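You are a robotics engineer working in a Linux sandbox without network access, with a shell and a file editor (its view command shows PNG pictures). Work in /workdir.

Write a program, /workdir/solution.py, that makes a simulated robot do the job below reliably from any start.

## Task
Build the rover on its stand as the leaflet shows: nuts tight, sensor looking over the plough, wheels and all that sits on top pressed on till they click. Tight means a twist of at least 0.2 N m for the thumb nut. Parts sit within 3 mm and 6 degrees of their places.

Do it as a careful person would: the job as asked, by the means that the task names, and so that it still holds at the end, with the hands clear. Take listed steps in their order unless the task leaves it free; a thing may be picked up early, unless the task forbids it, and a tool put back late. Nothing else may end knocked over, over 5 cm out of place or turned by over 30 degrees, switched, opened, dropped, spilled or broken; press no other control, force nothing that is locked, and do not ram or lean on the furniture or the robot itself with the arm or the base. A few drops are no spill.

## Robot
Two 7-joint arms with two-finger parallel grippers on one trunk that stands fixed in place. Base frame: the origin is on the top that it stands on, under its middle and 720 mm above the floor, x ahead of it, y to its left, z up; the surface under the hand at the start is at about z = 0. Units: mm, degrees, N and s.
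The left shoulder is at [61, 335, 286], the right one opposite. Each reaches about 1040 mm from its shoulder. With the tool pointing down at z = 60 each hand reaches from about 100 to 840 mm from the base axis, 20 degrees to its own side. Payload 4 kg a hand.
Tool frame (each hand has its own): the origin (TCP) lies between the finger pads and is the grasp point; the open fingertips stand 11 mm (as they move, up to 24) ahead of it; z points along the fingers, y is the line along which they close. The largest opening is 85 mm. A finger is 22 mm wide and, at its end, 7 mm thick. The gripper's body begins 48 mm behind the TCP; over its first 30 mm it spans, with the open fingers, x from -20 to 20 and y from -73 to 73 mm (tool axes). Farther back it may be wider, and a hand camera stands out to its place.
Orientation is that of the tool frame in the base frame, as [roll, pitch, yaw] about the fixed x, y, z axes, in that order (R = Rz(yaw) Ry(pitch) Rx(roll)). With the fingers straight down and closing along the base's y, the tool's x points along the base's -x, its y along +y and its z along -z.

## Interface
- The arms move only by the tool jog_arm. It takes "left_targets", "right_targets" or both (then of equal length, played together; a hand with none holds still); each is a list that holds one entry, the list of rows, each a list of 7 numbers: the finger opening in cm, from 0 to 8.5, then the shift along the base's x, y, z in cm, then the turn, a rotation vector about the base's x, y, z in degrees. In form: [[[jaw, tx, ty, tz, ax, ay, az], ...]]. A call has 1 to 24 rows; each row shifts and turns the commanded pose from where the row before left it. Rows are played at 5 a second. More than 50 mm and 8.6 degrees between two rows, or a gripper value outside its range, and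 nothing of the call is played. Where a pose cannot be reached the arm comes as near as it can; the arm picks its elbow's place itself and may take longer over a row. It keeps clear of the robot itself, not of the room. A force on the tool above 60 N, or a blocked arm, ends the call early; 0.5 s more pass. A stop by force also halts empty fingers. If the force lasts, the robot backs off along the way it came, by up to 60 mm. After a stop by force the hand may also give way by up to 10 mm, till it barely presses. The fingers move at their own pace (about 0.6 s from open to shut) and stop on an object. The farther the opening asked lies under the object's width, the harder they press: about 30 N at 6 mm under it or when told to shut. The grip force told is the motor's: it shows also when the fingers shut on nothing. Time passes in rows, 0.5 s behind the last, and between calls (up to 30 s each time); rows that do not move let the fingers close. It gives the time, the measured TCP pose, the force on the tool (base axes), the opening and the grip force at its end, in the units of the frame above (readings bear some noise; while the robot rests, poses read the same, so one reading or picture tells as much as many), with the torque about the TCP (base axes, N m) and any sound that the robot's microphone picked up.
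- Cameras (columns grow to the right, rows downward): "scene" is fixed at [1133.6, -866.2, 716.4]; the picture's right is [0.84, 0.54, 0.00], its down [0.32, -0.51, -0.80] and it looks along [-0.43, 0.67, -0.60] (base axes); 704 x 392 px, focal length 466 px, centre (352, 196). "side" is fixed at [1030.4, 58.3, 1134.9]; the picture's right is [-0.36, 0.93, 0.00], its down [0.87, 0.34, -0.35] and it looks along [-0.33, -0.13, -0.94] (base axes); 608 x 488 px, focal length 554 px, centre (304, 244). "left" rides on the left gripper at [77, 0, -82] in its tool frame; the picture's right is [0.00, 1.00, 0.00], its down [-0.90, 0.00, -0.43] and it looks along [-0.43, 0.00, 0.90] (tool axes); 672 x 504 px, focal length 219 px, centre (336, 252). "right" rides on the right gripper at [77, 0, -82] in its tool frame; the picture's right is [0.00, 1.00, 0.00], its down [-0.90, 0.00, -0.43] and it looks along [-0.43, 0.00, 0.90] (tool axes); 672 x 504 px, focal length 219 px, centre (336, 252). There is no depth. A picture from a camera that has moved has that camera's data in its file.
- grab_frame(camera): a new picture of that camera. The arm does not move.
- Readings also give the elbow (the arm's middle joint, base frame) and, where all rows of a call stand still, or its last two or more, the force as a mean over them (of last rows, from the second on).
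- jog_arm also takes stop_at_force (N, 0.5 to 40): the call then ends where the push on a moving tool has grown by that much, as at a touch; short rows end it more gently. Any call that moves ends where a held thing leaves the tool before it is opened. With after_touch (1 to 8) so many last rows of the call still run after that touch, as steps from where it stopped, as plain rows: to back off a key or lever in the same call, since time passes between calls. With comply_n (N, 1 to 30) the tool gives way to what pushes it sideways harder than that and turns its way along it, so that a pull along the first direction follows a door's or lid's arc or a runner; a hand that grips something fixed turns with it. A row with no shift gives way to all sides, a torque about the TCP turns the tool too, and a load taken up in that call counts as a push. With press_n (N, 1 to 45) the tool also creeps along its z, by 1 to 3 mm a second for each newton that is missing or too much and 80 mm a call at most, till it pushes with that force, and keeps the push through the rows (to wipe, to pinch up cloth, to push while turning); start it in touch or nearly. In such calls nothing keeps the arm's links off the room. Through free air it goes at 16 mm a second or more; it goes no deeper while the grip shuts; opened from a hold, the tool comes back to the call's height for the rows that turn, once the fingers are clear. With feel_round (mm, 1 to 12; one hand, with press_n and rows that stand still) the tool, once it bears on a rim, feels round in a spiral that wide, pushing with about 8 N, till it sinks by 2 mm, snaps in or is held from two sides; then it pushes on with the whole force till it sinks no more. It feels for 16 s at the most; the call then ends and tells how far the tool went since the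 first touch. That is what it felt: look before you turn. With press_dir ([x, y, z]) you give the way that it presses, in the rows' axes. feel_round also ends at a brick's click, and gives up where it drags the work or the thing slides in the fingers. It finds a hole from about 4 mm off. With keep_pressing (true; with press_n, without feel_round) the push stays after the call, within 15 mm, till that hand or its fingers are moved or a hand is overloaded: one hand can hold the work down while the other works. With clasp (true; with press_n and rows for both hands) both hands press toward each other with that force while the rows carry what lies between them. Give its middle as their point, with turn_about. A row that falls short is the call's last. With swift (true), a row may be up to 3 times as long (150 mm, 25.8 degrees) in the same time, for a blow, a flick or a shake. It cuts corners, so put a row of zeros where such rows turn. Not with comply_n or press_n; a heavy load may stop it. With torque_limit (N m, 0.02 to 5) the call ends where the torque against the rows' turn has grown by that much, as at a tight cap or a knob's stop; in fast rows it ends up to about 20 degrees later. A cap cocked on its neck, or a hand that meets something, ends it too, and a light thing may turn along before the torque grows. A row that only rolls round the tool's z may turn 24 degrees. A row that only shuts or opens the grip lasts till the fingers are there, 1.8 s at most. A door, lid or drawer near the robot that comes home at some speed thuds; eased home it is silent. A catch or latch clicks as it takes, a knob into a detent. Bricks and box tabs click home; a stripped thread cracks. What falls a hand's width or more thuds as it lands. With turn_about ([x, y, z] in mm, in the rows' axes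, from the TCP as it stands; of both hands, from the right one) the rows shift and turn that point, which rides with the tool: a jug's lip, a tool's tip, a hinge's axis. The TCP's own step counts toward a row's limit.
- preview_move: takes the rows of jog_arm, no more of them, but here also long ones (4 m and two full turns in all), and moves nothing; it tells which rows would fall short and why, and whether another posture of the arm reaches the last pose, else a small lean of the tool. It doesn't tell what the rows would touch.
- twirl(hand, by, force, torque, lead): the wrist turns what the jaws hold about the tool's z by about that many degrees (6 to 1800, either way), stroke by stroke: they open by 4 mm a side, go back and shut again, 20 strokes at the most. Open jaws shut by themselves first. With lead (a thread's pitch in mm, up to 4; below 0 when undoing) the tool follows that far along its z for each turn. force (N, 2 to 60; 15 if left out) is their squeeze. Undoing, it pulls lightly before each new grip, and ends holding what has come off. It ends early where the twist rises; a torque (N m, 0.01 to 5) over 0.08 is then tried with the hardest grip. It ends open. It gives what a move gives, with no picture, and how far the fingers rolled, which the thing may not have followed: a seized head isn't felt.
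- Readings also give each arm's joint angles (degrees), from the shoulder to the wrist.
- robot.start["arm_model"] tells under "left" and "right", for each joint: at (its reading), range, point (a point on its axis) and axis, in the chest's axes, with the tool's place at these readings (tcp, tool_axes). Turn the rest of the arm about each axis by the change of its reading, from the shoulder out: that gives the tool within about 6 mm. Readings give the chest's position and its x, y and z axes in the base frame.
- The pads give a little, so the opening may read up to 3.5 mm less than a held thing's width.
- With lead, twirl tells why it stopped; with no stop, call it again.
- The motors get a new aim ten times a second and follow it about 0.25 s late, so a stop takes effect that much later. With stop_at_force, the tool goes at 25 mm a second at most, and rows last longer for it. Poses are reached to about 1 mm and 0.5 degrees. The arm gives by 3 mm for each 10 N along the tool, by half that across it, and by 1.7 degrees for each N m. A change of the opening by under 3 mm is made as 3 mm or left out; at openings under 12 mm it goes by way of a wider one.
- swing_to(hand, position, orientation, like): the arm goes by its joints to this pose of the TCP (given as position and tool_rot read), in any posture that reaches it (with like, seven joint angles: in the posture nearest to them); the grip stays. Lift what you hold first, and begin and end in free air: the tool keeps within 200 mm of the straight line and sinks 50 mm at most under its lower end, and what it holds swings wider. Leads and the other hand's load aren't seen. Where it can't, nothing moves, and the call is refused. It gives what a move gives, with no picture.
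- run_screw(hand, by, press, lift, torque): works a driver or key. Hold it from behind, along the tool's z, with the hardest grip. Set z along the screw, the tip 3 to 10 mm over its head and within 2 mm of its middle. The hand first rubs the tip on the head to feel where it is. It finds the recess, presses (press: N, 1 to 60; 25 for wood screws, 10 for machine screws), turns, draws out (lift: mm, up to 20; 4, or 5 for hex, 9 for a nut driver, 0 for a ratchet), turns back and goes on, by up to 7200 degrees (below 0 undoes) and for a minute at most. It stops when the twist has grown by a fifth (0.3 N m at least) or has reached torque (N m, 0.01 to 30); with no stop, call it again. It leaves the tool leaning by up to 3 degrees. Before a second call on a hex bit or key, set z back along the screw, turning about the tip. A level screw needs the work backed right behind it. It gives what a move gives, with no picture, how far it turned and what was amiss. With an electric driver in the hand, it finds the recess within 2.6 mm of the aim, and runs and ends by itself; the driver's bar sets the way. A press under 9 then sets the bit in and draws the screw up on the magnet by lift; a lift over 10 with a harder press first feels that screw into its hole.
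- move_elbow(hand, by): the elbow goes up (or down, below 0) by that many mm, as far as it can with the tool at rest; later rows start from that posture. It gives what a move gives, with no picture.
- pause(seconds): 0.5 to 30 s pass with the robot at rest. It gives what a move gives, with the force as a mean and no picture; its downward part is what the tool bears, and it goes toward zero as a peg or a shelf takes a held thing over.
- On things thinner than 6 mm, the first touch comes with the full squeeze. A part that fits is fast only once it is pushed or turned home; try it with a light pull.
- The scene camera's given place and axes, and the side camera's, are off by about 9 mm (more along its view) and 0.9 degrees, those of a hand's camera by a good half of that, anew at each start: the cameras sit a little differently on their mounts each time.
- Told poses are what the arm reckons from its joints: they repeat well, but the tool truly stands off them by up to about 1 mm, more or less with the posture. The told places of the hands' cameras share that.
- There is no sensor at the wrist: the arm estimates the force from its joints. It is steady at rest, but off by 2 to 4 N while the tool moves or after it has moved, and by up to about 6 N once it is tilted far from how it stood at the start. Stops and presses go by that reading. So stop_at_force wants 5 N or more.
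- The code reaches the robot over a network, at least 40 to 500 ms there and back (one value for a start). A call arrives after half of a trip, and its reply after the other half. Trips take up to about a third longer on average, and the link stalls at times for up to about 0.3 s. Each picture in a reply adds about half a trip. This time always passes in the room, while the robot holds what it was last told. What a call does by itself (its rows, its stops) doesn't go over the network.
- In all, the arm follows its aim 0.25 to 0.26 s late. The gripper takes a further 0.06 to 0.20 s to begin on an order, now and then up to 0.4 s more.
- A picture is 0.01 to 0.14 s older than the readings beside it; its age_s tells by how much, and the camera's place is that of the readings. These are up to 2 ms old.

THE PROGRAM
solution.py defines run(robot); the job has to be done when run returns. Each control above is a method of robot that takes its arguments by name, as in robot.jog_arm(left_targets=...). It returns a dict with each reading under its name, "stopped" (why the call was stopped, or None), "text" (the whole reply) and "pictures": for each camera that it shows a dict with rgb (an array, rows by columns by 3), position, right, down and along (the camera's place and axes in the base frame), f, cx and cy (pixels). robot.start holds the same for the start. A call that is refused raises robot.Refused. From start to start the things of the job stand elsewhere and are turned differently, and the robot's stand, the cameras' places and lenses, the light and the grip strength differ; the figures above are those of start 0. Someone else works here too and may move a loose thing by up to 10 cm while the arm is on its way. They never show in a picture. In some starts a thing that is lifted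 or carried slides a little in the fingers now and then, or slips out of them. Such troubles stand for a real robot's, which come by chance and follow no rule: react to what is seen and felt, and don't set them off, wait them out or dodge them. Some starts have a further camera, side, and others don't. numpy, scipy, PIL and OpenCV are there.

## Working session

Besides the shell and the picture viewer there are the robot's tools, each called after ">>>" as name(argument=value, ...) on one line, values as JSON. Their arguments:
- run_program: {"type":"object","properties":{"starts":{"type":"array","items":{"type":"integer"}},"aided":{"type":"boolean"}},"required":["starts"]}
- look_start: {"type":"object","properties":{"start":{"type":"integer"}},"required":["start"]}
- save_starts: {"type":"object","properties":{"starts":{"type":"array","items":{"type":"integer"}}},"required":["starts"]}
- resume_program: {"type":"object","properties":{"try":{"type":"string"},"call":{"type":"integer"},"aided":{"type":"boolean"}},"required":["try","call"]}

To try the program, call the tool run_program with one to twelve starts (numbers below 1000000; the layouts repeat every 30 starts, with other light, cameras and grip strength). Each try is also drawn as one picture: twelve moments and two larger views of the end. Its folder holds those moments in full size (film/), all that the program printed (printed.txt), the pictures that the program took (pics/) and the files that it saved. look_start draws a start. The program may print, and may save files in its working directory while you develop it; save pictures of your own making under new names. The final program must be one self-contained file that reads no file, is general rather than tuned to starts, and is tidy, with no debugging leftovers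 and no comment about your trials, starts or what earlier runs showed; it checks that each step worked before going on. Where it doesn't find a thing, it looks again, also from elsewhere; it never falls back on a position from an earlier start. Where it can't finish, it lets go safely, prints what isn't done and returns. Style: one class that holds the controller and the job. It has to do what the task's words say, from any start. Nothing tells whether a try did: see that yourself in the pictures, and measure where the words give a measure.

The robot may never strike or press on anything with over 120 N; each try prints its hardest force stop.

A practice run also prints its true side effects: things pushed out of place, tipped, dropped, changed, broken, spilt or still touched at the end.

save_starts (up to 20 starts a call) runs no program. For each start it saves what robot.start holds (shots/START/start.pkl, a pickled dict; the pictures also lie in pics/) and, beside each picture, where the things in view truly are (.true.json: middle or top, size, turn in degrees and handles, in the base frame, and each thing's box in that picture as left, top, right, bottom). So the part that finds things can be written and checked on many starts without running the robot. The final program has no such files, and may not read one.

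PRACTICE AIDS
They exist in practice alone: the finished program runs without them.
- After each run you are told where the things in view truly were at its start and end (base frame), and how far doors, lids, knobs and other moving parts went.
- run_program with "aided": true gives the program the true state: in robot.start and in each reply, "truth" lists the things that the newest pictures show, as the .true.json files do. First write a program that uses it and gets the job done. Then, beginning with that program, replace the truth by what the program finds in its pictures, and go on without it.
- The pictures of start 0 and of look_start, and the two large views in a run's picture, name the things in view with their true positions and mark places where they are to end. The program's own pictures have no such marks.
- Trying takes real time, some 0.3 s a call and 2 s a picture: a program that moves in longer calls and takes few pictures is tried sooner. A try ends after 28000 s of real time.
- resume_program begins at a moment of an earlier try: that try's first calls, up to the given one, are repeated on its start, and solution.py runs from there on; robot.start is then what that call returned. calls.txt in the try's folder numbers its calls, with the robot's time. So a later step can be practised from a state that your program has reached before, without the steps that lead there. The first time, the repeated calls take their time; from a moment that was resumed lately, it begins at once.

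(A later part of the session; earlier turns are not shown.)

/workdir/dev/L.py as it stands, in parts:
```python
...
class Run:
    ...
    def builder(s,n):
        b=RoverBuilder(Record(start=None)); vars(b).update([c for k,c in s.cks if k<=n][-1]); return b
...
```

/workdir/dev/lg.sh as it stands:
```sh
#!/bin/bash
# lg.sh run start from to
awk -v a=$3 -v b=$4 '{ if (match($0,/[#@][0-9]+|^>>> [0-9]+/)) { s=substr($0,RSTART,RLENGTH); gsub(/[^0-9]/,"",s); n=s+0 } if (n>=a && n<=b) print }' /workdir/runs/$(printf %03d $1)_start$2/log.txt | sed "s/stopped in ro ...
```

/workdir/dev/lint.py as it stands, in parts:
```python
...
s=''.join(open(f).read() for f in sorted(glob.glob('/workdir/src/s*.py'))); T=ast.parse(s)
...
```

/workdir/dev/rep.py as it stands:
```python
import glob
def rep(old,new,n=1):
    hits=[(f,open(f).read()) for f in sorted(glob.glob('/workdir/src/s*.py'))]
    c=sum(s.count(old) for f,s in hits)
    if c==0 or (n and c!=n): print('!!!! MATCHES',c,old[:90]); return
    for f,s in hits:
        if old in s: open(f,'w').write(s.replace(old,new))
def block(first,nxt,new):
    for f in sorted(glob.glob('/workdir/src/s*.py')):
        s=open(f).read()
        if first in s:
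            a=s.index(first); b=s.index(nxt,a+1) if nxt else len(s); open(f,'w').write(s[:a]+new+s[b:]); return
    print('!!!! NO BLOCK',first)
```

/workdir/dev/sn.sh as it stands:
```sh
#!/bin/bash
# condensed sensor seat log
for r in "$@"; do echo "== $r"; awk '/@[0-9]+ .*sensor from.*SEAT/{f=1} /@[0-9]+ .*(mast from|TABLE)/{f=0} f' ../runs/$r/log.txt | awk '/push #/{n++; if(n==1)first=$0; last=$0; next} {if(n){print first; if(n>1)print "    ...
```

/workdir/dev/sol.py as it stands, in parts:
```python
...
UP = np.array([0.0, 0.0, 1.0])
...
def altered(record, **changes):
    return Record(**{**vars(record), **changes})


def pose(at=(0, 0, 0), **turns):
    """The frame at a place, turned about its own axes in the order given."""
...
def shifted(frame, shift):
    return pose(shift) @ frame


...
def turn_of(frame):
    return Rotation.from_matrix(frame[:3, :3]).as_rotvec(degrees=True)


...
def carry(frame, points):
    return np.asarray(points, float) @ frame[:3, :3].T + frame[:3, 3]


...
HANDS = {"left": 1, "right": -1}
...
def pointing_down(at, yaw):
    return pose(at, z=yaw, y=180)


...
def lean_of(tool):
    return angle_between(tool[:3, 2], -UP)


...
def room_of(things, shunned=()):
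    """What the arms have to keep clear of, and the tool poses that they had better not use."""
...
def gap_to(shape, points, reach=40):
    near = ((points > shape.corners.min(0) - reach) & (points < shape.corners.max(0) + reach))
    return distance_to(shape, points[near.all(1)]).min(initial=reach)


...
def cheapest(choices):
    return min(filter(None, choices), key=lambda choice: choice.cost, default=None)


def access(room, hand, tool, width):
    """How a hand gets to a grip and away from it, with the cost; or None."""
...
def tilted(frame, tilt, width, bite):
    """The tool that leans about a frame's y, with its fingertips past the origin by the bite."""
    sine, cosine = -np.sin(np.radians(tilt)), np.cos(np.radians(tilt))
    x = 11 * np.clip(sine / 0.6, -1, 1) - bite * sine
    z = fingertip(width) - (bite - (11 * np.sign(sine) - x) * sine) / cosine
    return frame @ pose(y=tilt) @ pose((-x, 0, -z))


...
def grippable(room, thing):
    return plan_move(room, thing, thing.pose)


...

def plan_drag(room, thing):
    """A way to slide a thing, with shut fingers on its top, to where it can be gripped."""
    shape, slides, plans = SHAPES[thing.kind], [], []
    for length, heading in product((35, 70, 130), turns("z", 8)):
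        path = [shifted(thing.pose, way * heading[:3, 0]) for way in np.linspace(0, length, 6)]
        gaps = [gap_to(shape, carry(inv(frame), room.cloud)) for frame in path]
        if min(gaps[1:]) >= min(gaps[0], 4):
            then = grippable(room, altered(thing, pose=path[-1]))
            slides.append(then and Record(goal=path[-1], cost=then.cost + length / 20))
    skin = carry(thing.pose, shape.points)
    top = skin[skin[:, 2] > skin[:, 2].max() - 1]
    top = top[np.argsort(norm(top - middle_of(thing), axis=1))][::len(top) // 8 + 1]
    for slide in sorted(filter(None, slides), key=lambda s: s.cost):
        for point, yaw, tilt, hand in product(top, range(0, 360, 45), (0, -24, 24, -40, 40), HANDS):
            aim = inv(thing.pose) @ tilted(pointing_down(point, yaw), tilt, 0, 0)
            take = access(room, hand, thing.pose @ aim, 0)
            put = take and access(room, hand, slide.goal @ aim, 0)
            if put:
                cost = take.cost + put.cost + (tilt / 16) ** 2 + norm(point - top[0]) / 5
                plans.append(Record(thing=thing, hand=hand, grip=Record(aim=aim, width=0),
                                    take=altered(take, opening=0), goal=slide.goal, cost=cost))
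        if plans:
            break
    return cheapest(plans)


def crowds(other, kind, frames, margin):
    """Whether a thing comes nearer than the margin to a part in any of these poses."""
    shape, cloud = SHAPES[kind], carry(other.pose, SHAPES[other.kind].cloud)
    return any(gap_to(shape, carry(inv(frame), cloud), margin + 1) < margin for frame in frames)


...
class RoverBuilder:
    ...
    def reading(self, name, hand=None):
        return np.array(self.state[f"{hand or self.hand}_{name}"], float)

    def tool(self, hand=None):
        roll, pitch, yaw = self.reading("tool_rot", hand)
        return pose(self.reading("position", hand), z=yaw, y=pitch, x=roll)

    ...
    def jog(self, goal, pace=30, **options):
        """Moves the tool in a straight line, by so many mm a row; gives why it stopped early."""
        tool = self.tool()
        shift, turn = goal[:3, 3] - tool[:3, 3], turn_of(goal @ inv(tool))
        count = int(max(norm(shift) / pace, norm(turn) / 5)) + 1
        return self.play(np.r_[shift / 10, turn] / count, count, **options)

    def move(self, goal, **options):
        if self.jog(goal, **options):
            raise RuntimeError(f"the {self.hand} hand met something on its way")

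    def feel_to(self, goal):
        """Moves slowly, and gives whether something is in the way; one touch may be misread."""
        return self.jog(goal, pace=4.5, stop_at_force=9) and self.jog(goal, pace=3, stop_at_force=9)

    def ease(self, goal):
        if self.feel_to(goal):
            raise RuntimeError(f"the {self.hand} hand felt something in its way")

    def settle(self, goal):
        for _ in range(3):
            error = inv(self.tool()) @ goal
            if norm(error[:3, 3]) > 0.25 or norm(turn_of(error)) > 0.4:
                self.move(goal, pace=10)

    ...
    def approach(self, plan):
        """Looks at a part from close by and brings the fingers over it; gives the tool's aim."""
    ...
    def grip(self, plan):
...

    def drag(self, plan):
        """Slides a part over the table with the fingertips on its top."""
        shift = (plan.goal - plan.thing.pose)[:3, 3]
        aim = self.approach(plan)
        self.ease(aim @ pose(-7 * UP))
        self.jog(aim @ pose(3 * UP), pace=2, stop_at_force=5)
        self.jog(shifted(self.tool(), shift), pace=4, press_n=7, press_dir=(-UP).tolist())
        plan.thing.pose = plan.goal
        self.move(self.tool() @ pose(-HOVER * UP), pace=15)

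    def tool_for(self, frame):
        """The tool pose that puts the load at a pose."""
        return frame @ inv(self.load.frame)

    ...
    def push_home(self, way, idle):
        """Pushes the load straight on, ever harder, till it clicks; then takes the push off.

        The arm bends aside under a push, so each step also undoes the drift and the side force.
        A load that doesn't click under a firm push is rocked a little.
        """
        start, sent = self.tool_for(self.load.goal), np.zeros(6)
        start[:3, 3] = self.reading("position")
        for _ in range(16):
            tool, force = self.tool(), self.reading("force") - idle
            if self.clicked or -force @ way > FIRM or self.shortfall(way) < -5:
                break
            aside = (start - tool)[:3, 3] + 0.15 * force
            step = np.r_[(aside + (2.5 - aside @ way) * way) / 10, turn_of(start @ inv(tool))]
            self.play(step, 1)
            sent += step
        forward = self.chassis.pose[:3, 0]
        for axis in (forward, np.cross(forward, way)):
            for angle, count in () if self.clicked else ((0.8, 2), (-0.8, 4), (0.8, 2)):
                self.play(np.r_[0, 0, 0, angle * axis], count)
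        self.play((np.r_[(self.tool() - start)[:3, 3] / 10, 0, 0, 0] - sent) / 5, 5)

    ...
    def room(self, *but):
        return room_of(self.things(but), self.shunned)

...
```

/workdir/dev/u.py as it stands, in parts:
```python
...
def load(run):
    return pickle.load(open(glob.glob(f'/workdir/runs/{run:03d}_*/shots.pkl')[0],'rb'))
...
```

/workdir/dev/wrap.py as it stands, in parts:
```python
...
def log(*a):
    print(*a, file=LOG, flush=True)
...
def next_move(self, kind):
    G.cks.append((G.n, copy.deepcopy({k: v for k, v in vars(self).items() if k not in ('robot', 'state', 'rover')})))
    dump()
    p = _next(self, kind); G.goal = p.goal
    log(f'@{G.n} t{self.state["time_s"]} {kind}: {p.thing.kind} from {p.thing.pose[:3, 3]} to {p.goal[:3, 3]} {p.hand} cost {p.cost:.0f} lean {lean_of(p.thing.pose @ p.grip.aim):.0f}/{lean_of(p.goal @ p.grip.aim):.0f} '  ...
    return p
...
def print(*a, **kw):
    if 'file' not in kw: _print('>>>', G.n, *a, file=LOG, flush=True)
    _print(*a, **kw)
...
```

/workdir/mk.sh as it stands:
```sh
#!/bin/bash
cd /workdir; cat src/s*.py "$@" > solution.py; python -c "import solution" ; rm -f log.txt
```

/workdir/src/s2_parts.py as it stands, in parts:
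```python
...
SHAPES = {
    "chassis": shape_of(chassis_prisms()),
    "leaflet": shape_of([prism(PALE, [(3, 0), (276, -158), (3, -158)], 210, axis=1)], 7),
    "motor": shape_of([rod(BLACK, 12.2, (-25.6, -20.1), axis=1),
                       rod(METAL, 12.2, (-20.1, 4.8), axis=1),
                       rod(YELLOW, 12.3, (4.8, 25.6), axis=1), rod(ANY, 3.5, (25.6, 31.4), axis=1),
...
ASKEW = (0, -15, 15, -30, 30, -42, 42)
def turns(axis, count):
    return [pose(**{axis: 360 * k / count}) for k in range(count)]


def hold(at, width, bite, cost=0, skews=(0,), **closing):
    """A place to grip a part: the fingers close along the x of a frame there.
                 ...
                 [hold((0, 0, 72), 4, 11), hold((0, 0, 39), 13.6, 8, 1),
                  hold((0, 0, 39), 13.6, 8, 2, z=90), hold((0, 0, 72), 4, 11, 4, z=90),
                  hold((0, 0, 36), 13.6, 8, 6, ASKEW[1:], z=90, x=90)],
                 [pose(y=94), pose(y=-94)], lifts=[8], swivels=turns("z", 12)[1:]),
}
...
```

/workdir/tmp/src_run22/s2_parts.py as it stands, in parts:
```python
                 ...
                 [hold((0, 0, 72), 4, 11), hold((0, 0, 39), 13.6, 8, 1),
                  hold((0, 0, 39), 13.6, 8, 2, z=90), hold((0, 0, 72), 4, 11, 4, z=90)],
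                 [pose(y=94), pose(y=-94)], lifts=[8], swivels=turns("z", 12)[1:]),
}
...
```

```bash
cd /workdir/dev && cat > ed17.py <<'E'
from rep import *
rep('''hold((0, 0, 72), 4, 11, 4, z=90),
                  hold((0, 0, 36), 13.6, 8, 6, ASKEW[1:], z=90, x=90)],
''','''hold((0, 0, 72), 4, 11, 4, z=90)],
''')
block('def plan_drag(room, thing):','def crowds(','''def touches(thing, way):
    """Where the fingertips can slide a thing along: behind it as a rake, or shut on its top."""
    skin = carry(thing.pose, SHAPES[thing.kind].points)
    middle = skin.mean(0)
    track = (skin - middle)[abs((skin - middle) @ np.cross(way, UP)) < 16]
    for gap in (16, 26):
        behind = middle + ((track @ way).min() - gap) * way
        yield Record(at=(*behind[:2], 3), rakes=True, cost=gap / 10)
    top = skin[skin[:, 2] > skin[:, 2].max() - 1]
    for point in top[np.argsort(norm(top - middle, axis=1))][::len(top) // 8 + 1]:
        yield Record(at=point, rakes=False, cost=norm((point - middle)[:2]) / 5 + 1200 / len(top))


def plan_drag(room, thing):
    """A way to slide a thing to where it can be gripped, or None."""
    shape, slides, plans = SHAPES[thing.kind], [], []
    whole = room_of(room.things + [thing], room.shunned)
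    for length, heading in product((35, 70, 130), turns("z", 8)):
        way = heading[:3, 0]
        path = [shifted(thing.pose, done * way) for done in np.linspace(0, length, 6)]
        gaps = [gap_to(shape, carry(inv(frame), room.cloud)) for frame in path]
        if min(gaps[1:]) >= min(gaps[0], 4):
            then = grippable(room, altered(thing, pose=path[-1]))
            slides.append(then and Record(goal=path[-1], way=way, cost=then.cost + length / 20))
    for slide in sorted(filter(None, slides), key=lambda s: s.cost):
        for touch, yaw, tilt, hand in product(touches(thing, slide.way), range(0, 360, 45),
                                              (0, -24, 24, -40, 40), HANDS):
            aim = inv(thing.pose) @ tilted(pointing_down(touch.at, yaw), tilt, 0, 0)
            take = access(whole if touch.rakes else room, hand, thing.pose @ aim, 0)
            put = take and access(room, hand, slide.goal @ aim, 0)
            if put:
                plans.append(Record(thing=thing, hand=hand, grip=Record(aim=aim, width=0),
                                    take=take if touch.rakes else altered(take, opening=0),
                                    goal=slide.goal, rakes=touch.rakes,
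                                    cost=take.cost + put.cost + (tilt / 16) ** 2 + touch.cost))
        if plans:
            break
    return cheapest(plans)


''')
block('    def drag(self, plan):','        plan.thing.pose = plan.goal','''    def drag(self, plan):
        """Slides a part over the table with the fingertips."""
        shift = (plan.goal - plan.thing.pose)[:3, 3]
        aim = self.approach(plan)
        if plan.rakes:
            self.ease(aim)
            self.feel_to(shifted(aim, shift))
        else:
            self.ease(aim @ pose(-7 * UP))
            self.jog(aim @ pose(3 * UP), pace=2, stop_at_force=5)
            self.jog(shifted(self.tool(), shift), pace=4, press_n=7, press_dir=(-UP).tolist())
''')
E
python ed17.py; cd ..; python dev/lint.py; sed -i "s/if p.grip.width else 'DRAG'/if p.grip.width else ('rake ' if p.rakes else '') + 'DRAG'/" dev/wrap.py; cd dev; python - <<'E'
from L import *
for r,n,k in [('026_start60',636,'sensor'),('026_start60',685,'sensor'),('026_start60',703,'sensor'),('023_start71',201,'clamp'),('023_start72',269,'nut'),('023_start73',539,'controller'),('022_start42',289,'nut')]:
    b=Run(r).builder(n); t=time.time(); p=b.next_move(k)
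    print(r,n,p.thing.kind,p.hand,p.grip.width,getattr(p,'rakes',None),round(p.cost),lean_of(p.thing.pose@p.grip.aim).round(),(p.goal-p.thing.pose)[:3,3],round(time.time()-t))
E
cd ..; ./mk.sh dev/wrap.py; echo "026_start60 685" > tmp/resume.txt
```

```text
1987 lines
026_start60 636 sensor left 37 None 19 24.0 [-353.1  -178.22   -0.85] 7
026_start60 685 sensor left 0 True 21 40.0 [-49.5  49.5   0. ] 1
026_start60 703 sensor left 37 None 19 24.0 [-361.03 -185.05   -0.38] 7
023_start71 201 clamp right 0 False 10 24.0 [70.  0.  0.] 6
023_start72 269 nut right 0 False 9 24.0 [35.  0.  0.] 5
023_start73 539 controller right 0 False 6 24.0 [35.  0.  0.] 3Traceback (most recent call last):
  File "<stdin>", line 3, in <module>
  File "/workdir/dev/sol.py", line 1893, in next_move
    raise RuntimeError(f"no {kind} is within reach" if parts else f"no {kind} was found")
RuntimeError: no nut is within reach
```

>>> resume_program(try="026_start60", call=685)

```text
start 60: the program ran to its end; ended at 2068 s after 125 calls; force stops 0; side effects: none; picture: runs/027_start60/film.png
truly, at the start (base frame, mm): drive motor middle [676.0, -426.0, 16.0], turned -91.0 degrees; drive motor middle [616.0, -424.0, 16.0], turned -91.0 degrees; motor clamp middle [557.0, -326.0, 9.0], turned -8.0 degrees; drive motor middle [749.0, 113.0, 16.0], turned -95.0 degrees; drive motor middle [690.0, 118.0, 16.0], turned -95.0 degrees; motor clamp middle [598.0, 101.0, 9.0], turned -171.0 degrees; rover battery middle [625.0, -567.0, 13.0], turned 72.0 degrees; thumb nut middle [587.0, -259.0, 8.0], turned -123.0 degrees; thumb nut middle [580.0, -46.0, 8.0], turned 69.0 degrees; rover wheel middle [795.0, -345.0, 33.0], turned 88.0 degrees; rover wheel middle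 [747.0, 2.0, 33.0], turned 95.0 degrees; rover wheel middle [701.0, -343.0, 33.0], turned 88.0 degrees; rover wheel middle [653.0, -6.0, 33.0], turned 95.0 degrees; deck middle [458.0, -431.0, 8.0], turned -161.0 degrees; controller middle [847.0, -53.0, 12.0], turned 21.0 degrees; plough middle [471.0, 300.0, 14.0], turned -40.0 degrees
truly, at the end (base frame, mm): drive motor middle [702.0, -192.0, 42.0], turned -85.0 degrees; drive motor middle [579.0, -191.0, 42.0], turned 168.0 degrees; motor clamp middle [579.0, -150.0, 54.0], turned 90.0 degrees; drive motor middle [703.0, -109.0, 42.0], turned 91.0 degrees; drive motor middle [579.0, -108.0, 42.0], turned 13.0 degrees; motor clamp middle [703.0, -151.0, 54.0], turned 91.0 degrees; rover battery middle [641.0, -150.0, 43.0], turned 90.0 degrees; thumb nut middle [703.0, -151.0, 70.0], turned -153.0 degrees; thumb nut middle [579.0, -150.0, 70.0], turned 40.0 degrees; rover wheel middle [579.0, -224.0, 42.0], turned 0.0 degrees; rover wheel middle [703.0, -77.0, 42.0], turned 180.0 degrees; rover wheel middle [702.0, -224.0, 42.0], turned 180.0 degrees; rover wheel middle [580.0, -75.0, 42.0], turned 0.0 degrees; deck middle [641.0, -150.0, 74.0], turned -90.0 degrees; controller middle [641.0, -150.0, 84.0], turned -90.0 degrees; plough middle [751.0, -151.0, 37.0], turned 90.0 degrees
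The rover is built.
built 18 t 2068.2 real 1584 cpu 20 MB 356
```

```bash
cd /workdir/dev && python sum.py 27 | cut -c1-400; cat > ed18.py <<'E'
from rep import *
block('def touches(thing, way):','def plan_drag(','''def touches(thing, way):
    """Where the fingertips can slide a thing along: behind it as a rake, or shut on its top.

    They easily slip off a small thing or a narrow top.
    """
    shape = SHAPES[thing.kind]
    skin = carry(thing.pose, shape.points)
    middle = skin.mean(0)
    track = (skin - middle)[abs((skin - middle) @ np.cross(way, UP)) < 16]
    for gap in (16, 26):
        behind = middle + ((track @ way).min() - gap) * way
        yield Record(at=(*behind[:2], 3), rakes=True, cost=gap / 10)
    top = skin[skin[:, 2] > skin[:, 2].max() - 1]
    risk = 300 / shape.radius + 600 / len(top)
    for point in top[np.argsort(norm(top - middle, axis=1))][::len(top) // 20 + 1]:
        yield Record(at=point, rakes=False, cost=norm((point - middle)[:2]) / 5 + risk)


''')
E
python ed18.py; cat > t48.py <<'E'
from L import *
import re
for d in sorted(glob.glob('/workdir/runs/02[0-6]_start*')+glob.glob('/workdir/runs/019_start*')):
  for n,k in re.findall(r'@(\d+) t\S+ (\w+): .*DRAG',open(d+'/log.txt').read()):
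    r=d.split('/')[-1]; b=Run(r).builder(int(n)); t=time.time()
    try: p=b.next_move(k)
    except RuntimeError as e: print(r,n,e); continue
    print(r,n,p.thing.kind,p.hand,p.grip.width,getattr(p,'rakes',None),round(p.cost),lean_of(p.thing.pose@p.grip.aim).round(),(p.goal-p.thing.pose)[:2,3].round(),round(time.time()-t))
E
python t48.py
```

```text
== 027_start60 | 685sen>D 40/40 {R0 v4 sensor 0.52 [821 230 9] r0+3} | 703sen>T 24/27 | 724sen 47/9 f...........*. | 765mas f.....*.
  810 The rover is built.
  810 built 18 t 2068.2 real 1584 cpu 20 MB 356
019_start25 285 nut right 0 True 15 24.0 [-92.  92.] 4
020_start37 747 plough left 0 False 94 0.0 [-25.  25.] 8
021_start39 402 sensor right 0 False 15 0.0 [-25.  25.] 27
022_start41 209 clamp right 0 False 16 24.0 [70.  0.] 7
022_start42 272 nut right 0 False 26 24.0 [35.  0.] 6
022_start42 289 nut right 0 False 47 0.0 [-25.  25.] 6
022_start43 560 controller right 0 False 11 24.0 [35.  0.] 4
023_start71 201 clamp right 0 False 16 24.0 [70.  0.] 8
023_start72 269 nut right 0 False 26 24.0 [35.  0.] 6
023_start73 539 controller right 0 False 11 24.0 [35.  0.] 4
026_start60 636 sensor left 37 None 19 24.0 [-353. -178.] 7
026_start60 665 sensor left 37 None 18 24.0 [-349. -175.] 7
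026_start60 685 sensor left 0 True 21 40.0 [-49.  49.] 1
```

```bash
cd /workdir/dev && ./lg.sh 27 60 724 765 100 | grep -v "rover\|approach"; N=8 ./sn.sh 026_start53 026_start61 023_start72 023_start71 023_start73 023_start48 | grep -v "^@\|approach"
```

```text
@724 t1885.6 sensor: sensor from [500.   47.    0.8] to [ 739.7 -151.1   36.2] right cost 11 lean 47
ld #741 sensor 0.60 [-1.5 0 0.1|0 0 0] 
ld #744 sensor 0.45 [0.6 -0.1 0|0 0 0] 
#748 t1933.1 {stop: 6} off [0.3 -1.1 11.7|0.1 0.3 0.1] F [-1.1, -0.1, -1.1] w 43.9  force
#749 t1942.7 {press_n: 12, feel_round: 3} off [0.3 -0.6 6.2|1.0 -3.9 -0.2] F [-0.4, 0.9, -2.1] w 43.
push #750 [-1.1 0.3 6.2|0 -0.5 0.1] [0.3, 1.5, 2.2]  
push #751 [-1.2 0.3 6.2|0.1 -0.7 0] [2.7, 1.9, 4.0]  
push #752 [-1.2 0.3 6.1|0.1 -0.3 0] [3.8, 2.6, 6.9]  
push #753 [-1.2 0.3 6.1|0.1 -0.5 0] [5.4, 2.3, 8.0]  
push #754 [-1.3 0.2 5.9|-0.2 -0.3 0] [6.2, 2.1, 9.1]  
push #755 [-1.2 0.2 5.7|0.2 -0.2 0] [8.7, 2.6, 10.7]  
push #756 [-1.1 0.1 5.5|0.2 -0.4 0] [8.7, 2.1, 13.0]  
push #757 [-1.0 -0.1 5.0|-0.1 -0.2 -0.1] [9.2, 3.1, 16.3]  
push #758 [-1.0 -0.2 4.6|0.1 0 0] [10.2, 3.5, 18.4]  
push #759 [-1.2 -0.2 2.2|0.1 -0.6 0.1] [14.2, 4.1, 12.4]  
push #760 [-1.3 -0.3 0.7|-0.1 0.3 -0.1] [10.1, 2.6, 19.6]  snap
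push #761 [-0.7 0 1.2|0.4 -3.2 0] [-4.6, -0.5, 1.3]  
is_seated #765 sensor 0.49 [0.6 0 0.3|0.2 0.4 -0.2] 
@765 t1963.4 mast: mast from [707.9 234.3  -2.4] to [ 543.5 -151.1   27. ] left cost 2 lean 0/0 w4 o
== 026_start53
ld #692 sensor 0.48 [3.8 -0.3 0.2|0 -0.1 -0.1] 
ld #695 sensor 0.51 [0 0.2 0.1|0 0 0] 
#699 {stop: 6} off [1.2 0.5 9.6|0.1 0 0.4] F [1.2, 1.4, 1.9]  force
#700 {press_n: 12, feel_round: 3} off [2.2 0.5 8.5|-0.4 0.8 -0.5] F [-0.9, -0.2, -0.2]  it sank and bears  
push #701 [1.5 -0.1 8.7|-0.1 -0.2 0] [-1.0, -1.7, 3.0]  
...6   push #706 [1.8 0.1 4.1|-0.3 0.7 -0.6] [0.3, -0.5, 0.6]  
== 026_start61
ld #599 sensor 0.76 [-1.7 0.3 -0.1|0.1 0 -0.2] 
ld #602 sensor 0.70 [0.3 0 0.1|0.1 0.1 -0.1] 
#606 {stop: 6} off [1.3 -0.3 7.0|-0.2 -0.4 -0.7] F [-0.8, 1.7, 2.4]  force
#607 {press_n: 12, feel_round: 3} off [1.7 -0.4 5.8|-0.2 0.8 1.0] F [-1.5, 0.3, 3.9]  it sank and bears  
push #608 [0.6 0.5 5.9|0 0.1 0.3] [-3.0, 0.1, 7.4]  
...5   push #612 [0.2 0.4 1.0|0.1 1.0 1.6] [0.1, 1.2, 3.4]  
== 023_start72
ld #658 sensor 0.62 [0.1 -0.5 0|0.1 0.6 -0.1] 
ld #661 sensor 0.51 [0 -0.2 0.1|0.1 0.8 -0.1] 
#665 {stop: 6} off [-0.5 -1.4 11.9|-0.2 -0.4 -0.2] F [1.7, 0.9, -0.3]  force
#666 {press_n: 12, feel_round: 3} off [-0.7 -1.1 6.6|1.6 -1.5 -0.3] F [2.9, 0.8, -0.1]  it sank and bears  
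push #667 [-0.7 0.2 6.4|1.7 -1.4 -0.2] [1.1, 0.1, 4.0]  
...10   push #676 [-0.2 0.1 2.8|1.6 -1.4 -0.3] [2.0, 0.1, 0]  
== 023_start71
ld #643 sensor 0.55 [-2.3 -0.3 0|0.2 -0.3 -0.2] 
ld #646 sensor 0.51 [0.7 0.2 0|0.1 0.8 -0.1] 
#650 {stop: 6} off [1.4 -0.7 14.0|0 -0.1 -0.2] F [1.1, 0.5, 0.5]  force
#651 {press_n: 12, feel_round: 3} off [1.0 -1.1 7.1|0.2 -1.2 -1.5] F [0.7, -0.7, 1.1]  it sank and bears  
push #652 [-0.1 0 6.9|0.2 -1.0 -1.2] [-1.4, -1.3, 4.9]  
...7   push #658 [0.4 0.3 2.5|-0.1 -1.3 -0.8] [0.2, -0.7, 1.9]  
== 023_start73
ld #636 sensor 0.61 [-0.1 -0.5 0|0.2 0.2 -0.2] 
ld #639 sensor 0.63 [0.2 -0.2 0.1|0.1 0.9 -0.1] 
#643 {stop: 6} off [0.1 -0.7 13.6|0 -0.3 0.3] F [-1.5, 2.2, -1.2]  force
#644 {press_n: 12, feel_round: 3} off [-1.0 -0.8 6.8|-0.1 0.3 -0.2] F [-0.1, 0.3, -0.6]  it sank and bears  
push #645 [-1.1 -0.2 7.1|0.1 0.5 -0.3] [-1.8, 0, 3.0]  
...6   push #650 [-0.8 -0.3 2.2|0.1 0.7 -0.3] [0.2, 0.4, 1.7]  
== 023_start48
ld #633 sensor 0.51 [-0.8 0 0.1|0.1 -0.1 -0.2] 
ld #636 sensor 0.50 [0.4 -0.1 -0.1|0.2 0.6 -0.3] 
#640 {stop: 6} off [-0.4 0.5 12.7|0 0.1 -0.1] F [-0.1, 0.2, 1.9]  force
#641 {press_n: 12, feel_round: 3} off [-1.6 -0.3 5.7|0.5 -0.9 -0.1] F [-0.9, 2.1, 3.0]  it sank and bears  
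push #642 [-1.9 -0.5 5.2|0.5 -1.0 0.3] [-2.4, 1.5, 6.5]  
...6   push #647 [-1.6 0 0.3|0.3 -1.1 0.2] [-0.7, 0.6, 5.3]  
```

```bash
cd /workdir/dev && python - <<'E'
from rep import *
rep('''        start, sent = self.tool_for(self.load.goal), np.zeros(6)
        start[:3, 3] = self.reading("position")
''','''        off = (self.tool() @ self.load.frame - self.load.goal)[:3, 3]
        self.settle(self.tool_for(shifted(self.load.goal, off)))
        start, sent = self.tool(), np.zeros(6)
''')
rep('''        """Pushes the load straight on, ever harder, till it clicks; then takes the push off.
''','''        """Squares the load and pushes it on, ever harder, till it clicks; then takes the push off.
''')
rep('''        self.settle(self.tool_for(shifted(self.load.goal, off)))
''','''        square = self.tool_for(shifted(self.load.goal, off))
        if norm(turn_of(square @ inv(self.tool()))) > 1:
            self.move(square)
''')
E
cd .. && python dev/lint.py && ./mk.sh dev/wrap.py && cat > dev/brief.sh <<'E'
#!/bin/bash
cd /workdir/dev; python sum.py "$@" | python -c "
import sys,re
for l in sys.stdin:
    if 'built' in l: continue
    P=l.rstrip().split(' | ')
    print(' | '.join([P[0]]+[p for p in P[1:] if not re.fullmatch(r'\d+[a-z]{3}(>T)?( \d+/\d+)?( REF)?,{0,6}( f)?(t{1,4}|\.{0,9}\*\.?)?',p) or p is P[-1] and 'mas' not in p])[:600])
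"
E
chmod +x dev/brief.sh
```

```text
1995 lines
```

>>> run_program(starts=[90,62,63,64,65,67,68])

```text
start 90: the program ran to its end; ended at 1559 s after 704 calls; force stops 0; side effects: none; picture: runs/028_start90/film.png
truly, at the start (base frame, mm): drive motor middle [676.0, -426.0, 16.0], turned -91.0 degrees; drive motor middle [616.0, -424.0, 16.0], turned -91.0 degrees; motor clamp middle [557.0, -326.0, 9.0], turned -8.0 degrees; drive motor middle [749.0, 113.0, 16.0], turned -95.0 degrees; drive motor middle [690.0, 118.0, 16.0], turned -95.0 degrees; motor clamp middle [598.0, 101.0, 9.0], turned -171.0 degrees; rover battery middle [625.0, -567.0, 13.0], turned 72.0 degrees; thumb nut middle [587.0, -259.0, 8.0], turned -123.0 degrees; thumb nut middle [580.0, -46.0, 8.0], turned 69.0 degrees; rover wheel middle [795.0, -345.0, 33.0], turned 88.0 degrees; rover wheel middle [747.0, 2.0, 33.0], turned 95.0 degrees; rover wheel middle [701.0, -343.0, 33.0], turned 88.0 degrees; rover wheel middle [653.0, -6.0, 33.0], turned 95.0 degrees; deck middle [458.0, -431.0, 8.0], turned -161.0 degrees; controller middle [847.0, -53.0, 12.0], turned 21.0 degrees; plough middle [471.0, 300.0, 14.0], turned -40.0 degrees
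truly, at the end (base frame, mm): drive motor middle [704.0, -193.0, 42.0], turned 150.0 degrees; drive motor middle [580.0, -192.0, 42.0], turned 24.0 degrees; motor clamp middle [580.0, -150.0, 54.0], turned 90.0 degrees; drive motor middle [704.0, -109.0, 42.0], turned 180.0 degrees; drive motor middle [580.0, -108.0, 42.0], turned 109.0 degrees; motor clamp middle [704.0, -150.0, 54.0], turned 89.0 degrees; rover battery middle [642.0, -151.0, 43.0], turned 90.0 degrees; thumb nut middle [704.0, -150.0, 70.0], turned -177.0 degrees; thumb nut middle [580.0, -150.0, 70.0], turned 44.0 degrees; rover wheel middle [579.0, -225.0, 42.0], turned 0.0 degrees; rover wheel middle [704.0, -76.0, 42.0], turned 180.0 degrees; rover wheel middle [703.0, -225.0, 42.0], turned 0.0 degrees; rover wheel middle [580.0, -75.0, 42.0], turned 0.0 degrees; deck middle [642.0, -150.0, 74.0], turned -90.0 degrees; controller middle [642.0, -150.0, 84.0], turned -90.0 degrees; plough middle [752.0, -151.0, 37.0], turned 90.0 degrees
Trying again: the motor isn't where it was.
The rover is built.
built 18 t 1558.7 real 1610 cpu 101 MB 574

start 62: the program ran to its end; ended at 1518 s after 683 calls; force stops 0; side effects: none; picture: runs/028_start62/film.png
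truly, at the start (base frame, mm): drive motor middle [686.0, -434.0, 16.0], turned -95.0 degrees; drive motor middle [626.0, -429.0, 16.0], turned -95.0 degrees; motor clamp middle [526.0, -543.0, 9.0], turned -87.0 degrees; drive motor middle [746.0, 97.0, 16.0], turned -115.0 degrees; drive motor middle [692.0, 122.0, 16.0], turned -115.0 degrees; motor clamp middle [599.0, 118.0, 9.0], turned 130.0 degrees; rover battery middle [827.0, -148.0, 13.0], turned -180.0 degrees; thumb nut middle [520.0, -315.0, 8.0], turned 17.0 degrees; thumb nut middle [767.0, -36.0, 8.0], turned 68.0 degrees; rover wheel middle [706.0, -323.0, 33.0], turned 74.0 degrees; rover wheel middle [733.0, 15.0, 33.0], turned 90.0 degrees; rover wheel middle [616.0, -297.0, 33.0], turned 74.0 degrees; rover wheel middle [639.0, 15.0, 33.0], turned 90.0 degrees; deck middle [472.0, -412.0, 8.0], turned -171.0 degrees; controller middle [800.0, 315.0, 12.0], turned -23.0 degrees; plough middle [487.0, 52.0, 20.0], turned -98.0 degrees
truly, at the end (base frame, mm): drive motor middle [704.0, -191.0, 42.0], turned 7.0 degrees; drive motor middle [580.0, -192.0, 42.0], turned 87.0 degrees; motor clamp middle [580.0, -151.0, 54.0], turned -90.0 degrees; drive motor middle [703.0, -108.0, 42.0], turned 56.0 degrees; drive motor middle [580.0, -110.0, 42.0], turned -99.0 degrees; motor clamp middle [703.0, -150.0, 54.0], turned 91.0 degrees; rover battery middle [641.0, -150.0, 43.0], turned 91.0 degrees; thumb nut middle [579.0, -151.0, 70.0], turned 19.0 degrees; thumb nut middle [703.0, -150.0, 70.0], turned 70.0 degrees; rover wheel middle [704.0, -224.0, 42.0], turned 0.0 degrees; rover wheel middle [703.0, -76.0, 42.0], turned -180.0 degrees; rover wheel middle [580.0, -225.0, 42.0], turned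 1.0 degrees; rover wheel middle [580.0, -77.0, 42.0], turned -1.0 degrees; deck middle [641.0, -150.0, 74.0], turned -90.0 degrees; controller middle [641.0, -150.0, 84.0], turned -90.0 degrees; plough middle [752.0, -150.0, 37.0], turned 90.0 degrees
The rover is built.
built 18 t 1517.5 real 1568 cpu 85 MB 423

start 63: the program ran to its end; ended at 1441 s after 693 calls; force stops 0; side effects: none; picture: runs/028_start63/film.png
truly, at the start (base frame, mm): drive motor middle [814.0, -440.0, 16.0], turned -104.0 degrees; drive motor middle [756.0, -425.0, 16.0], turned -104.0 degrees; motor clamp middle [618.0, -507.0, 9.0], turned 98.0 degrees; drive motor middle [700.0, 57.0, 16.0], turned -84.0 degrees; drive motor middle [640.0, 51.0, 16.0], turned -84.0 degrees; motor clamp middle [782.0, 39.0, 9.0], turned 113.0 degrees; rover battery middle [480.0, -334.0, 13.0], turned -139.0 degrees; thumb nut middle [499.0, -498.0, 8.0], turned 145.0 degrees; thumb nut middle [442.0, -161.0, 8.0], turned -113.0 degrees; rover wheel middle [680.0, -360.0, 33.0], turned 94.0 degrees; rover wheel middle [674.0, -61.0, 33.0], turned 80.0 degrees; rover wheel middle [586.0, -367.0, 33.0], turned 94.0 degrees; rover wheel middle [581.0, -45.0, 33.0], turned 80.0 degrees; deck middle [367.0, -517.0, 8.0], turned -122.0 degrees; controller middle [797.0, -114.0, 12.0], turned -77.0 degrees; plough middle [510.0, 125.0, 21.0], turned 91.0 degrees
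truly, at the end (base frame, mm): drive motor middle [654.0, -241.0, 42.0], turned 0.0 degrees; drive motor middle [529.0, -241.0, 42.0], turned 0.0 degrees; motor clamp middle [529.0, -199.0, 54.0], turned 90.0 degrees; drive motor middle [654.0, -158.0, 42.0], turned -180.0 degrees; drive motor middle [529.0, -158.0, 42.0], turned 129.0 degrees; motor clamp middle [653.0, -199.0, 54.0], turned 91.0 degrees; rover battery middle [592.0, -198.0, 43.0], turned 90.0 degrees; thumb nut middle [653.0, -199.0, 70.0], turned 119.0 degrees; thumb nut middle [529.0, -199.0, 70.0], turned -141.0 degrees; rover wheel middle [654.0, -273.0, 42.0], turned 0.0 degrees; rover wheel middle [529.0, -125.0, 42.0], turned -179.0 degrees; rover wheel middle [529.0, -274.0, 42.0], turned 0.0 degrees; rover wheel middle [654.0, -125.0, 42.0], turned -180.0 degrees; deck middle [591.0, -199.0, 74.0], turned -90.0 degrees; controller middle [591.0, -199.0, 84.0], turned -90.0 degrees; plough middle [702.0, -199.0, 37.0], turned 90.0 degrees
The rover is built.
built 18 t 1441.0 real 1584 cpu 87 MB 421

start 64: the program ran to its end; ended at 1639 s after 702 calls; force stops 0; side effects: none; picture: runs/028_start64/film.png
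truly, at the start (base frame, mm): drive motor middle [796.0, -61.0, 16.0], turned -74.0 degrees; drive motor middle [738.0, -78.0, 16.0], turned -74.0 degrees; motor clamp middle [579.0, -84.0, 9.0], turned 84.0 degrees; drive motor middle [671.0, 483.0, 16.0], turned -81.0 degrees; drive motor middle [612.0, 474.0, 16.0], turned -81.0 degrees; motor clamp middle [422.0, 150.0, 9.0], turned 95.0 degrees; rover battery middle [554.0, -234.0, 13.0], turned 167.0 degrees; thumb nut middle [643.0, -83.0, 8.0], turned 30.0 degrees; thumb nut middle [486.0, 124.0, 8.0], turned 142.0 degrees; rover wheel middle [669.0, 39.0, 33.0], turned 84.0 degrees; rover wheel middle [679.0, 336.0, 33.0], turned 90.0 degrees; rover wheel middle [576.0, 48.0, 33.0], turned 84.0 degrees; rover wheel middle [585.0, 336.0, 33.0], turned 90.0 degrees; deck middle [450.0, 7.0, 8.0], turned -75.0 degrees; controller middle [802.0, 455.0, 12.0], turned 176.0 degrees; plough middle [558.0, 637.0, 20.0], turned 67.0 degrees
truly, at the end (base frame, mm): drive motor middle [653.0, 159.0, 42.0], turned -1.0 degrees; drive motor middle [529.0, 159.0, 42.0], turned 0.0 degrees; motor clamp middle [653.0, 200.0, 54.0], turned 89.0 degrees; drive motor middle [530.0, 242.0, 42.0], turned 42.0 degrees; drive motor middle [653.0, 241.0, 42.0], turned 98.0 degrees; motor clamp middle [530.0, 201.0, 54.0], turned 88.0 degrees; rover battery middle [591.0, 201.0, 43.0], turned -90.0 degrees; thumb nut middle [653.0, 200.0, 70.0], turned 89.0 degrees; thumb nut middle [529.0, 201.0, 70.0], turned 116.0 degrees; rover wheel middle [529.0, 126.0, 42.0], turned 0.0 degrees; rover wheel middle [654.0, 274.0, 42.0], turned 179.0 degrees; rover wheel middle [652.0, 126.0, 42.0], turned -2.0 degrees; rover wheel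 middle [530.0, 275.0, 42.0], turned 0.0 degrees; deck middle [591.0, 201.0, 74.0], turned -91.0 degrees; controller middle [591.0, 201.0, 84.0], turned 89.0 degrees; plough middle [701.0, 200.0, 37.0], turned 90.0 degrees
The rover is built.
built 18 t 1638.8 real 1614 cpu 85 MB 461

start 65: the program ran to its end; ended at 1688 s after 686 calls; force stops 0; side effects: none; picture: runs/028_start65/film.png
truly, at the start (base frame, mm): drive motor middle [691.0, -414.0, 16.0], turned -94.0 degrees; drive motor middle [631.0, -410.0, 16.0], turned -94.0 degrees; motor clamp middle [518.0, -544.0, 9.0], turned -9.0 degrees; drive motor middle [685.0, 124.0, 16.0], turned -113.0 degrees; drive motor middle [630.0, 148.0, 16.0], turned -113.0 degrees; motor clamp middle [778.0, 231.0, 9.0], turned 132.0 degrees; rover battery middle [764.0, -551.0, 13.0], turned -147.0 degrees; thumb nut middle [620.0, -487.0, 8.0], turned 179.0 degrees; thumb nut middle [655.0, -288.0, 8.0], turned -9.0 degrees; rover wheel middle [868.0, -271.0, 33.0], turned 96.0 degrees; rover wheel middle [718.0, -8.0, 33.0], turned 87.0 degrees; rover wheel middle [774.0, -280.0, 33.0], turned 96.0 degrees; rover wheel middle [625.0, -3.0, 33.0], turned 87.0 degrees; deck middle [405.0, -478.0, 8.0], turned 76.0 degrees; controller middle [691.0, 348.0, 12.0], turned 120.0 degrees; plough middle [520.0, 92.0, 15.0], turned 41.0 degrees
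truly, at the end (base frame, mm): drive motor middle [704.0, -191.0, 42.0], turned 144.0 degrees; drive motor middle [580.0, -192.0, 42.0], turned 142.0 degrees; motor clamp middle [579.0, -150.0, 54.0], turned 89.0 degrees; drive motor middle [579.0, -108.0, 42.0], turned 22.0 degrees; drive motor middle [703.0, -108.0, 42.0], turned 0.0 degrees; motor clamp middle [704.0, -149.0, 54.0], turned 91.0 degrees; rover battery middle [642.0, -149.0, 43.0], turned -90.0 degrees; thumb nut middle [703.0, -149.0, 70.0], turned 154.0 degrees; thumb nut middle [579.0, -150.0, 70.0], turned -4.0 degrees; rover wheel middle [703.0, -75.0, 42.0], turned -180.0 degrees; rover wheel middle [580.0, -224.0, 42.0], turned 0.0 degrees; rover wheel middle [704.0, -223.0, 42.0], turned 0.0 degrees; rover wheel middle [579.0, -76.0, 42.0], turned 0.0 degrees; deck middle [641.0, -149.0, 74.0], turned 90.0 degrees; controller middle [641.0, -149.0, 84.0], turned 91.0 degrees; plough middle [751.0, -148.0, 37.0], turned 91.0 degrees
The rover is built.
built 18 t 1688.2 real 1642 cpu 84 MB 423

start 67: the program ran to its end; ended at 1647 s after 757 calls; force stops 0; side effects: none; picture: runs/028_start67/film.png
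truly, at the start (base frame, mm): drive motor middle [719.0, -456.0, 16.0], turned -91.0 degrees; drive motor middle [659.0, -455.0, 16.0], turned -91.0 degrees; motor clamp middle [807.0, -424.0, 9.0], turned -171.0 degrees; drive motor middle [687.0, 99.0, 16.0], turned -91.0 degrees; drive motor middle [627.0, 101.0, 16.0], turned -91.0 degrees; motor clamp middle [539.0, 108.0, 9.0], turned 84.0 degrees; rover battery middle [555.0, -535.0, 13.0], turned -174.0 degrees; thumb nut middle [799.0, -104.0, 8.0], turned 107.0 degrees; thumb nut middle [423.0, -221.0, 8.0], turned -100.0 degrees; rover wheel middle [656.0, -271.0, 33.0], turned 91.0 degrees; rover wheel middle [657.0, 17.0, 33.0], turned 88.0 degrees; rover wheel middle [562.0, -272.0, 33.0], turned 91.0 degrees; rover wheel middle [563.0, 20.0, 33.0], turned 88.0 degrees; deck middle [415.0, -436.0, 8.0], turned -28.0 degrees; controller middle [496.0, 350.0, 12.0], turned 11.0 degrees; plough middle [519.0, -44.0, 17.0], turned 2.0 degrees
truly, at the end (base frame, mm): drive motor middle [529.0, -192.0, 42.0], turned 147.0 degrees; drive motor middle [653.0, -192.0, 42.0], turned 160.0 degrees; motor clamp middle [654.0, -151.0, 54.0], turned -91.0 degrees; drive motor middle [654.0, -110.0, 42.0], turned 22.0 degrees; drive motor middle [530.0, -108.0, 42.0], turned 34.0 degrees; motor clamp middle [529.0, -150.0, 54.0], turned 89.0 degrees; rover battery middle [592.0, -151.0, 43.0], turned -90.0 degrees; thumb nut middle [653.0, -151.0, 70.0], turned 116.0 degrees; thumb nut middle [529.0, -149.0, 70.0], turned -129.0 degrees; rover wheel middle [653.0, -225.0, 42.0], turned -1.0 degrees; rover wheel middle [531.0, -76.0, 42.0], turned -1.0 degrees; rover wheel middle [529.0, -224.0, 42.0],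 turned -1.0 degrees; rover wheel middle [654.0, -77.0, 42.0], turned 180.0 degrees; deck middle [591.0, -150.0, 74.0], turned 90.0 degrees; controller middle [591.0, -150.0, 84.0], turned 89.0 degrees; plough middle [701.0, -151.0, 37.0], turned 89.0 degrees
Trying again: the fingers missed the controller.
The rover is built.
built 18 t 1647.0 real 1585 cpu 84 MB 466

start 68: the program ran to its end; ended at 1610 s after 691 calls; force stops 0; side effects: none; picture: runs/028_start68/film.png
truly, at the start (base frame, mm): drive motor middle [679.0, -452.0, 16.0], turned -82.0 degrees; drive motor middle [619.0, -459.0, 16.0], turned -82.0 degrees; motor clamp middle [508.0, -493.0, 9.0], turned -91.0 degrees; drive motor middle [615.0, 122.0, 16.0], turned -119.0 degrees; drive motor middle [563.0, 151.0, 16.0], turned -119.0 degrees; motor clamp middle [725.0, 328.0, 9.0], turned -92.0 degrees; rover battery middle [326.0, -479.0, 13.0], turned 119.0 degrees; thumb nut middle [764.0, -553.0, 8.0], turned 52.0 degrees; thumb nut middle [438.0, -250.0, 8.0], turned 94.0 degrees; rover wheel middle [573.0, -316.0, 33.0], turned 96.0 degrees; rover wheel middle [726.0, 29.0, 33.0], turned 111.0 degrees; rover wheel middle [479.0, -327.0, 33.0], turned 96.0 degrees; rover wheel middle [638.0, -4.0, 33.0], turned 111.0 degrees; deck middle [758.0, -301.0, 8.0], turned 95.0 degrees; controller middle [709.0, 212.0, 12.0], turned 53.0 degrees; plough middle [427.0, 50.0, 20.0], turned -100.0 degrees
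truly, at the end (base frame, mm): drive motor middle [529.0, -191.0, 42.0], turned 39.0 degrees; drive motor middle [653.0, -192.0, 42.0], turned -110.0 degrees; motor clamp middle [530.0, -149.0, 54.0], turned -91.0 degrees; drive motor middle [530.0, -108.0, 42.0], turned 131.0 degrees; drive motor middle [654.0, -109.0, 42.0], turned 81.0 degrees; motor clamp middle [653.0, -151.0, 54.0], turned -90.0 degrees; rover battery middle [591.0, -149.0, 43.0], turned 90.0 degrees; thumb nut middle [653.0, -151.0, 70.0], turned 83.0 degrees; thumb nut middle [529.0, -149.0, 70.0], turned 69.0 degrees; rover wheel middle [652.0, -225.0, 42.0], turned -3.0 degrees; rover wheel middle [654.0, -76.0, 42.0], turned 180.0 degrees; rover wheel middle [528.0, -224.0, 42.0], turned 179.0 degrees; rover wheel middle [530.0, -75.0, 42.0], turned 179.0 degrees; deck middle [591.0, -150.0, 74.0], turned 89.0 degrees; controller middle [591.0, -150.0, 84.0], turned -90.0 degrees; plough middle [701.0, -152.0, 37.0], turned 89.0 degrees
The rover is built.
built 18 t 1610.1 real 1593 cpu 93 MB 497
```

```bash
cd /workdir && cat mk.sh && wc -l src/*.py solution.py && dev/brief.sh 28 2>&1 | head -80; cat dev/t39.py; ls; ls runs 2>/dev/null | tail -10
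```

```text
#!/bin/bash
cd /workdir; cat src/s*.py "$@" > solution.py; python -c "import solution" ; rm -f log.txt
   183 src/s1_geometry.py
   202 src/s2_parts.py
   158 src/s3_vision.py
   384 src/s4_search.py
   267 src/s5_plan.py
   800 src/s6_job.py
  2101 solution.py
  4095 total
== 028_start62
== 028_start63 | 107mot,,,,,,,,,,, f | 473bat SWUNG #491 battery [1.0 0.3 5.1|0.1 -1.5 0.0] f SWUNG #497 battery [0.9 -0.2 -0.1|0.0 7.0 -0.1] f SWUNG #509 battery [1.4 -0.5 -0.7|-0.3 7.5 -0.1] f
== 028_start64 | 50mot,,,,,,,,,,, f | 599sen>T 24/40 {R0 v4 sensor 0.62 [ 421 -216 9] r0+1}
== 028_start65
== 028_start67 | 24mot,,,,,,,,,,, f f | 359whe RACK #370 [0.0 -6.4 0.0|0.0 0.0 0.0].......*. | 587con
  599 fingers missed the controller. {R0 v4 controller 0.63 [439 414 11] r0+0}
== 028_start68 | 568sen>T 12/45 {R0 v4 sensor 0.55 [534 37 11] r2+0}
== 028_start90 | 119mot 19/12
  123 motor isn't where it was. {R0 v4 motor 0.60 [749 113 17] r0+0} | 594sen>T 33/45 {R1 v4 sensor 0.64 [599 67 9] r0+2}
from L import *
ims=[]
for d in sorted(glob.glob('/workdir/runs/'+sys.argv[1])):
    F=sorted(glob.glob(d+'/pics/*.png'),key=lambda f:int(os.path.basename(f).split('_')[0]))
    best=None
    for f in F[-4:]:
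        p=json.load(open(f[:-4]+'.json')); s=-p['along'][0]
        if best is None or s>best[0]: best=(s,f)
    im=gam(np.array(Image.open(best[1]).convert('RGB')),.8)[40:400,96:576].copy(); im=cv2.resize(im,(400,300),interpolation=cv2.INTER_AREA); cv2.putText(im,d.split('start')[1],(5,25),0,.8,(255,0,0),2); ims.append(im)
ims+=[ims[0]*0]*(-len(ims)%4)
Image.fromarray(np.vstack([np.hstack(ims[i:i+4]) for i in range(0,len(ims),4)])).save('/workdir/tmp/a.jpg',quality=90)
dev
mk.sh
mont.py
pics
runs
shots
solution.py
src
start0
tab.py
tmp
026_start60
026_start61
027_start60
028_start62
028_start63
028_start64
028_start65
028_start67
028_start68
028_start90
```

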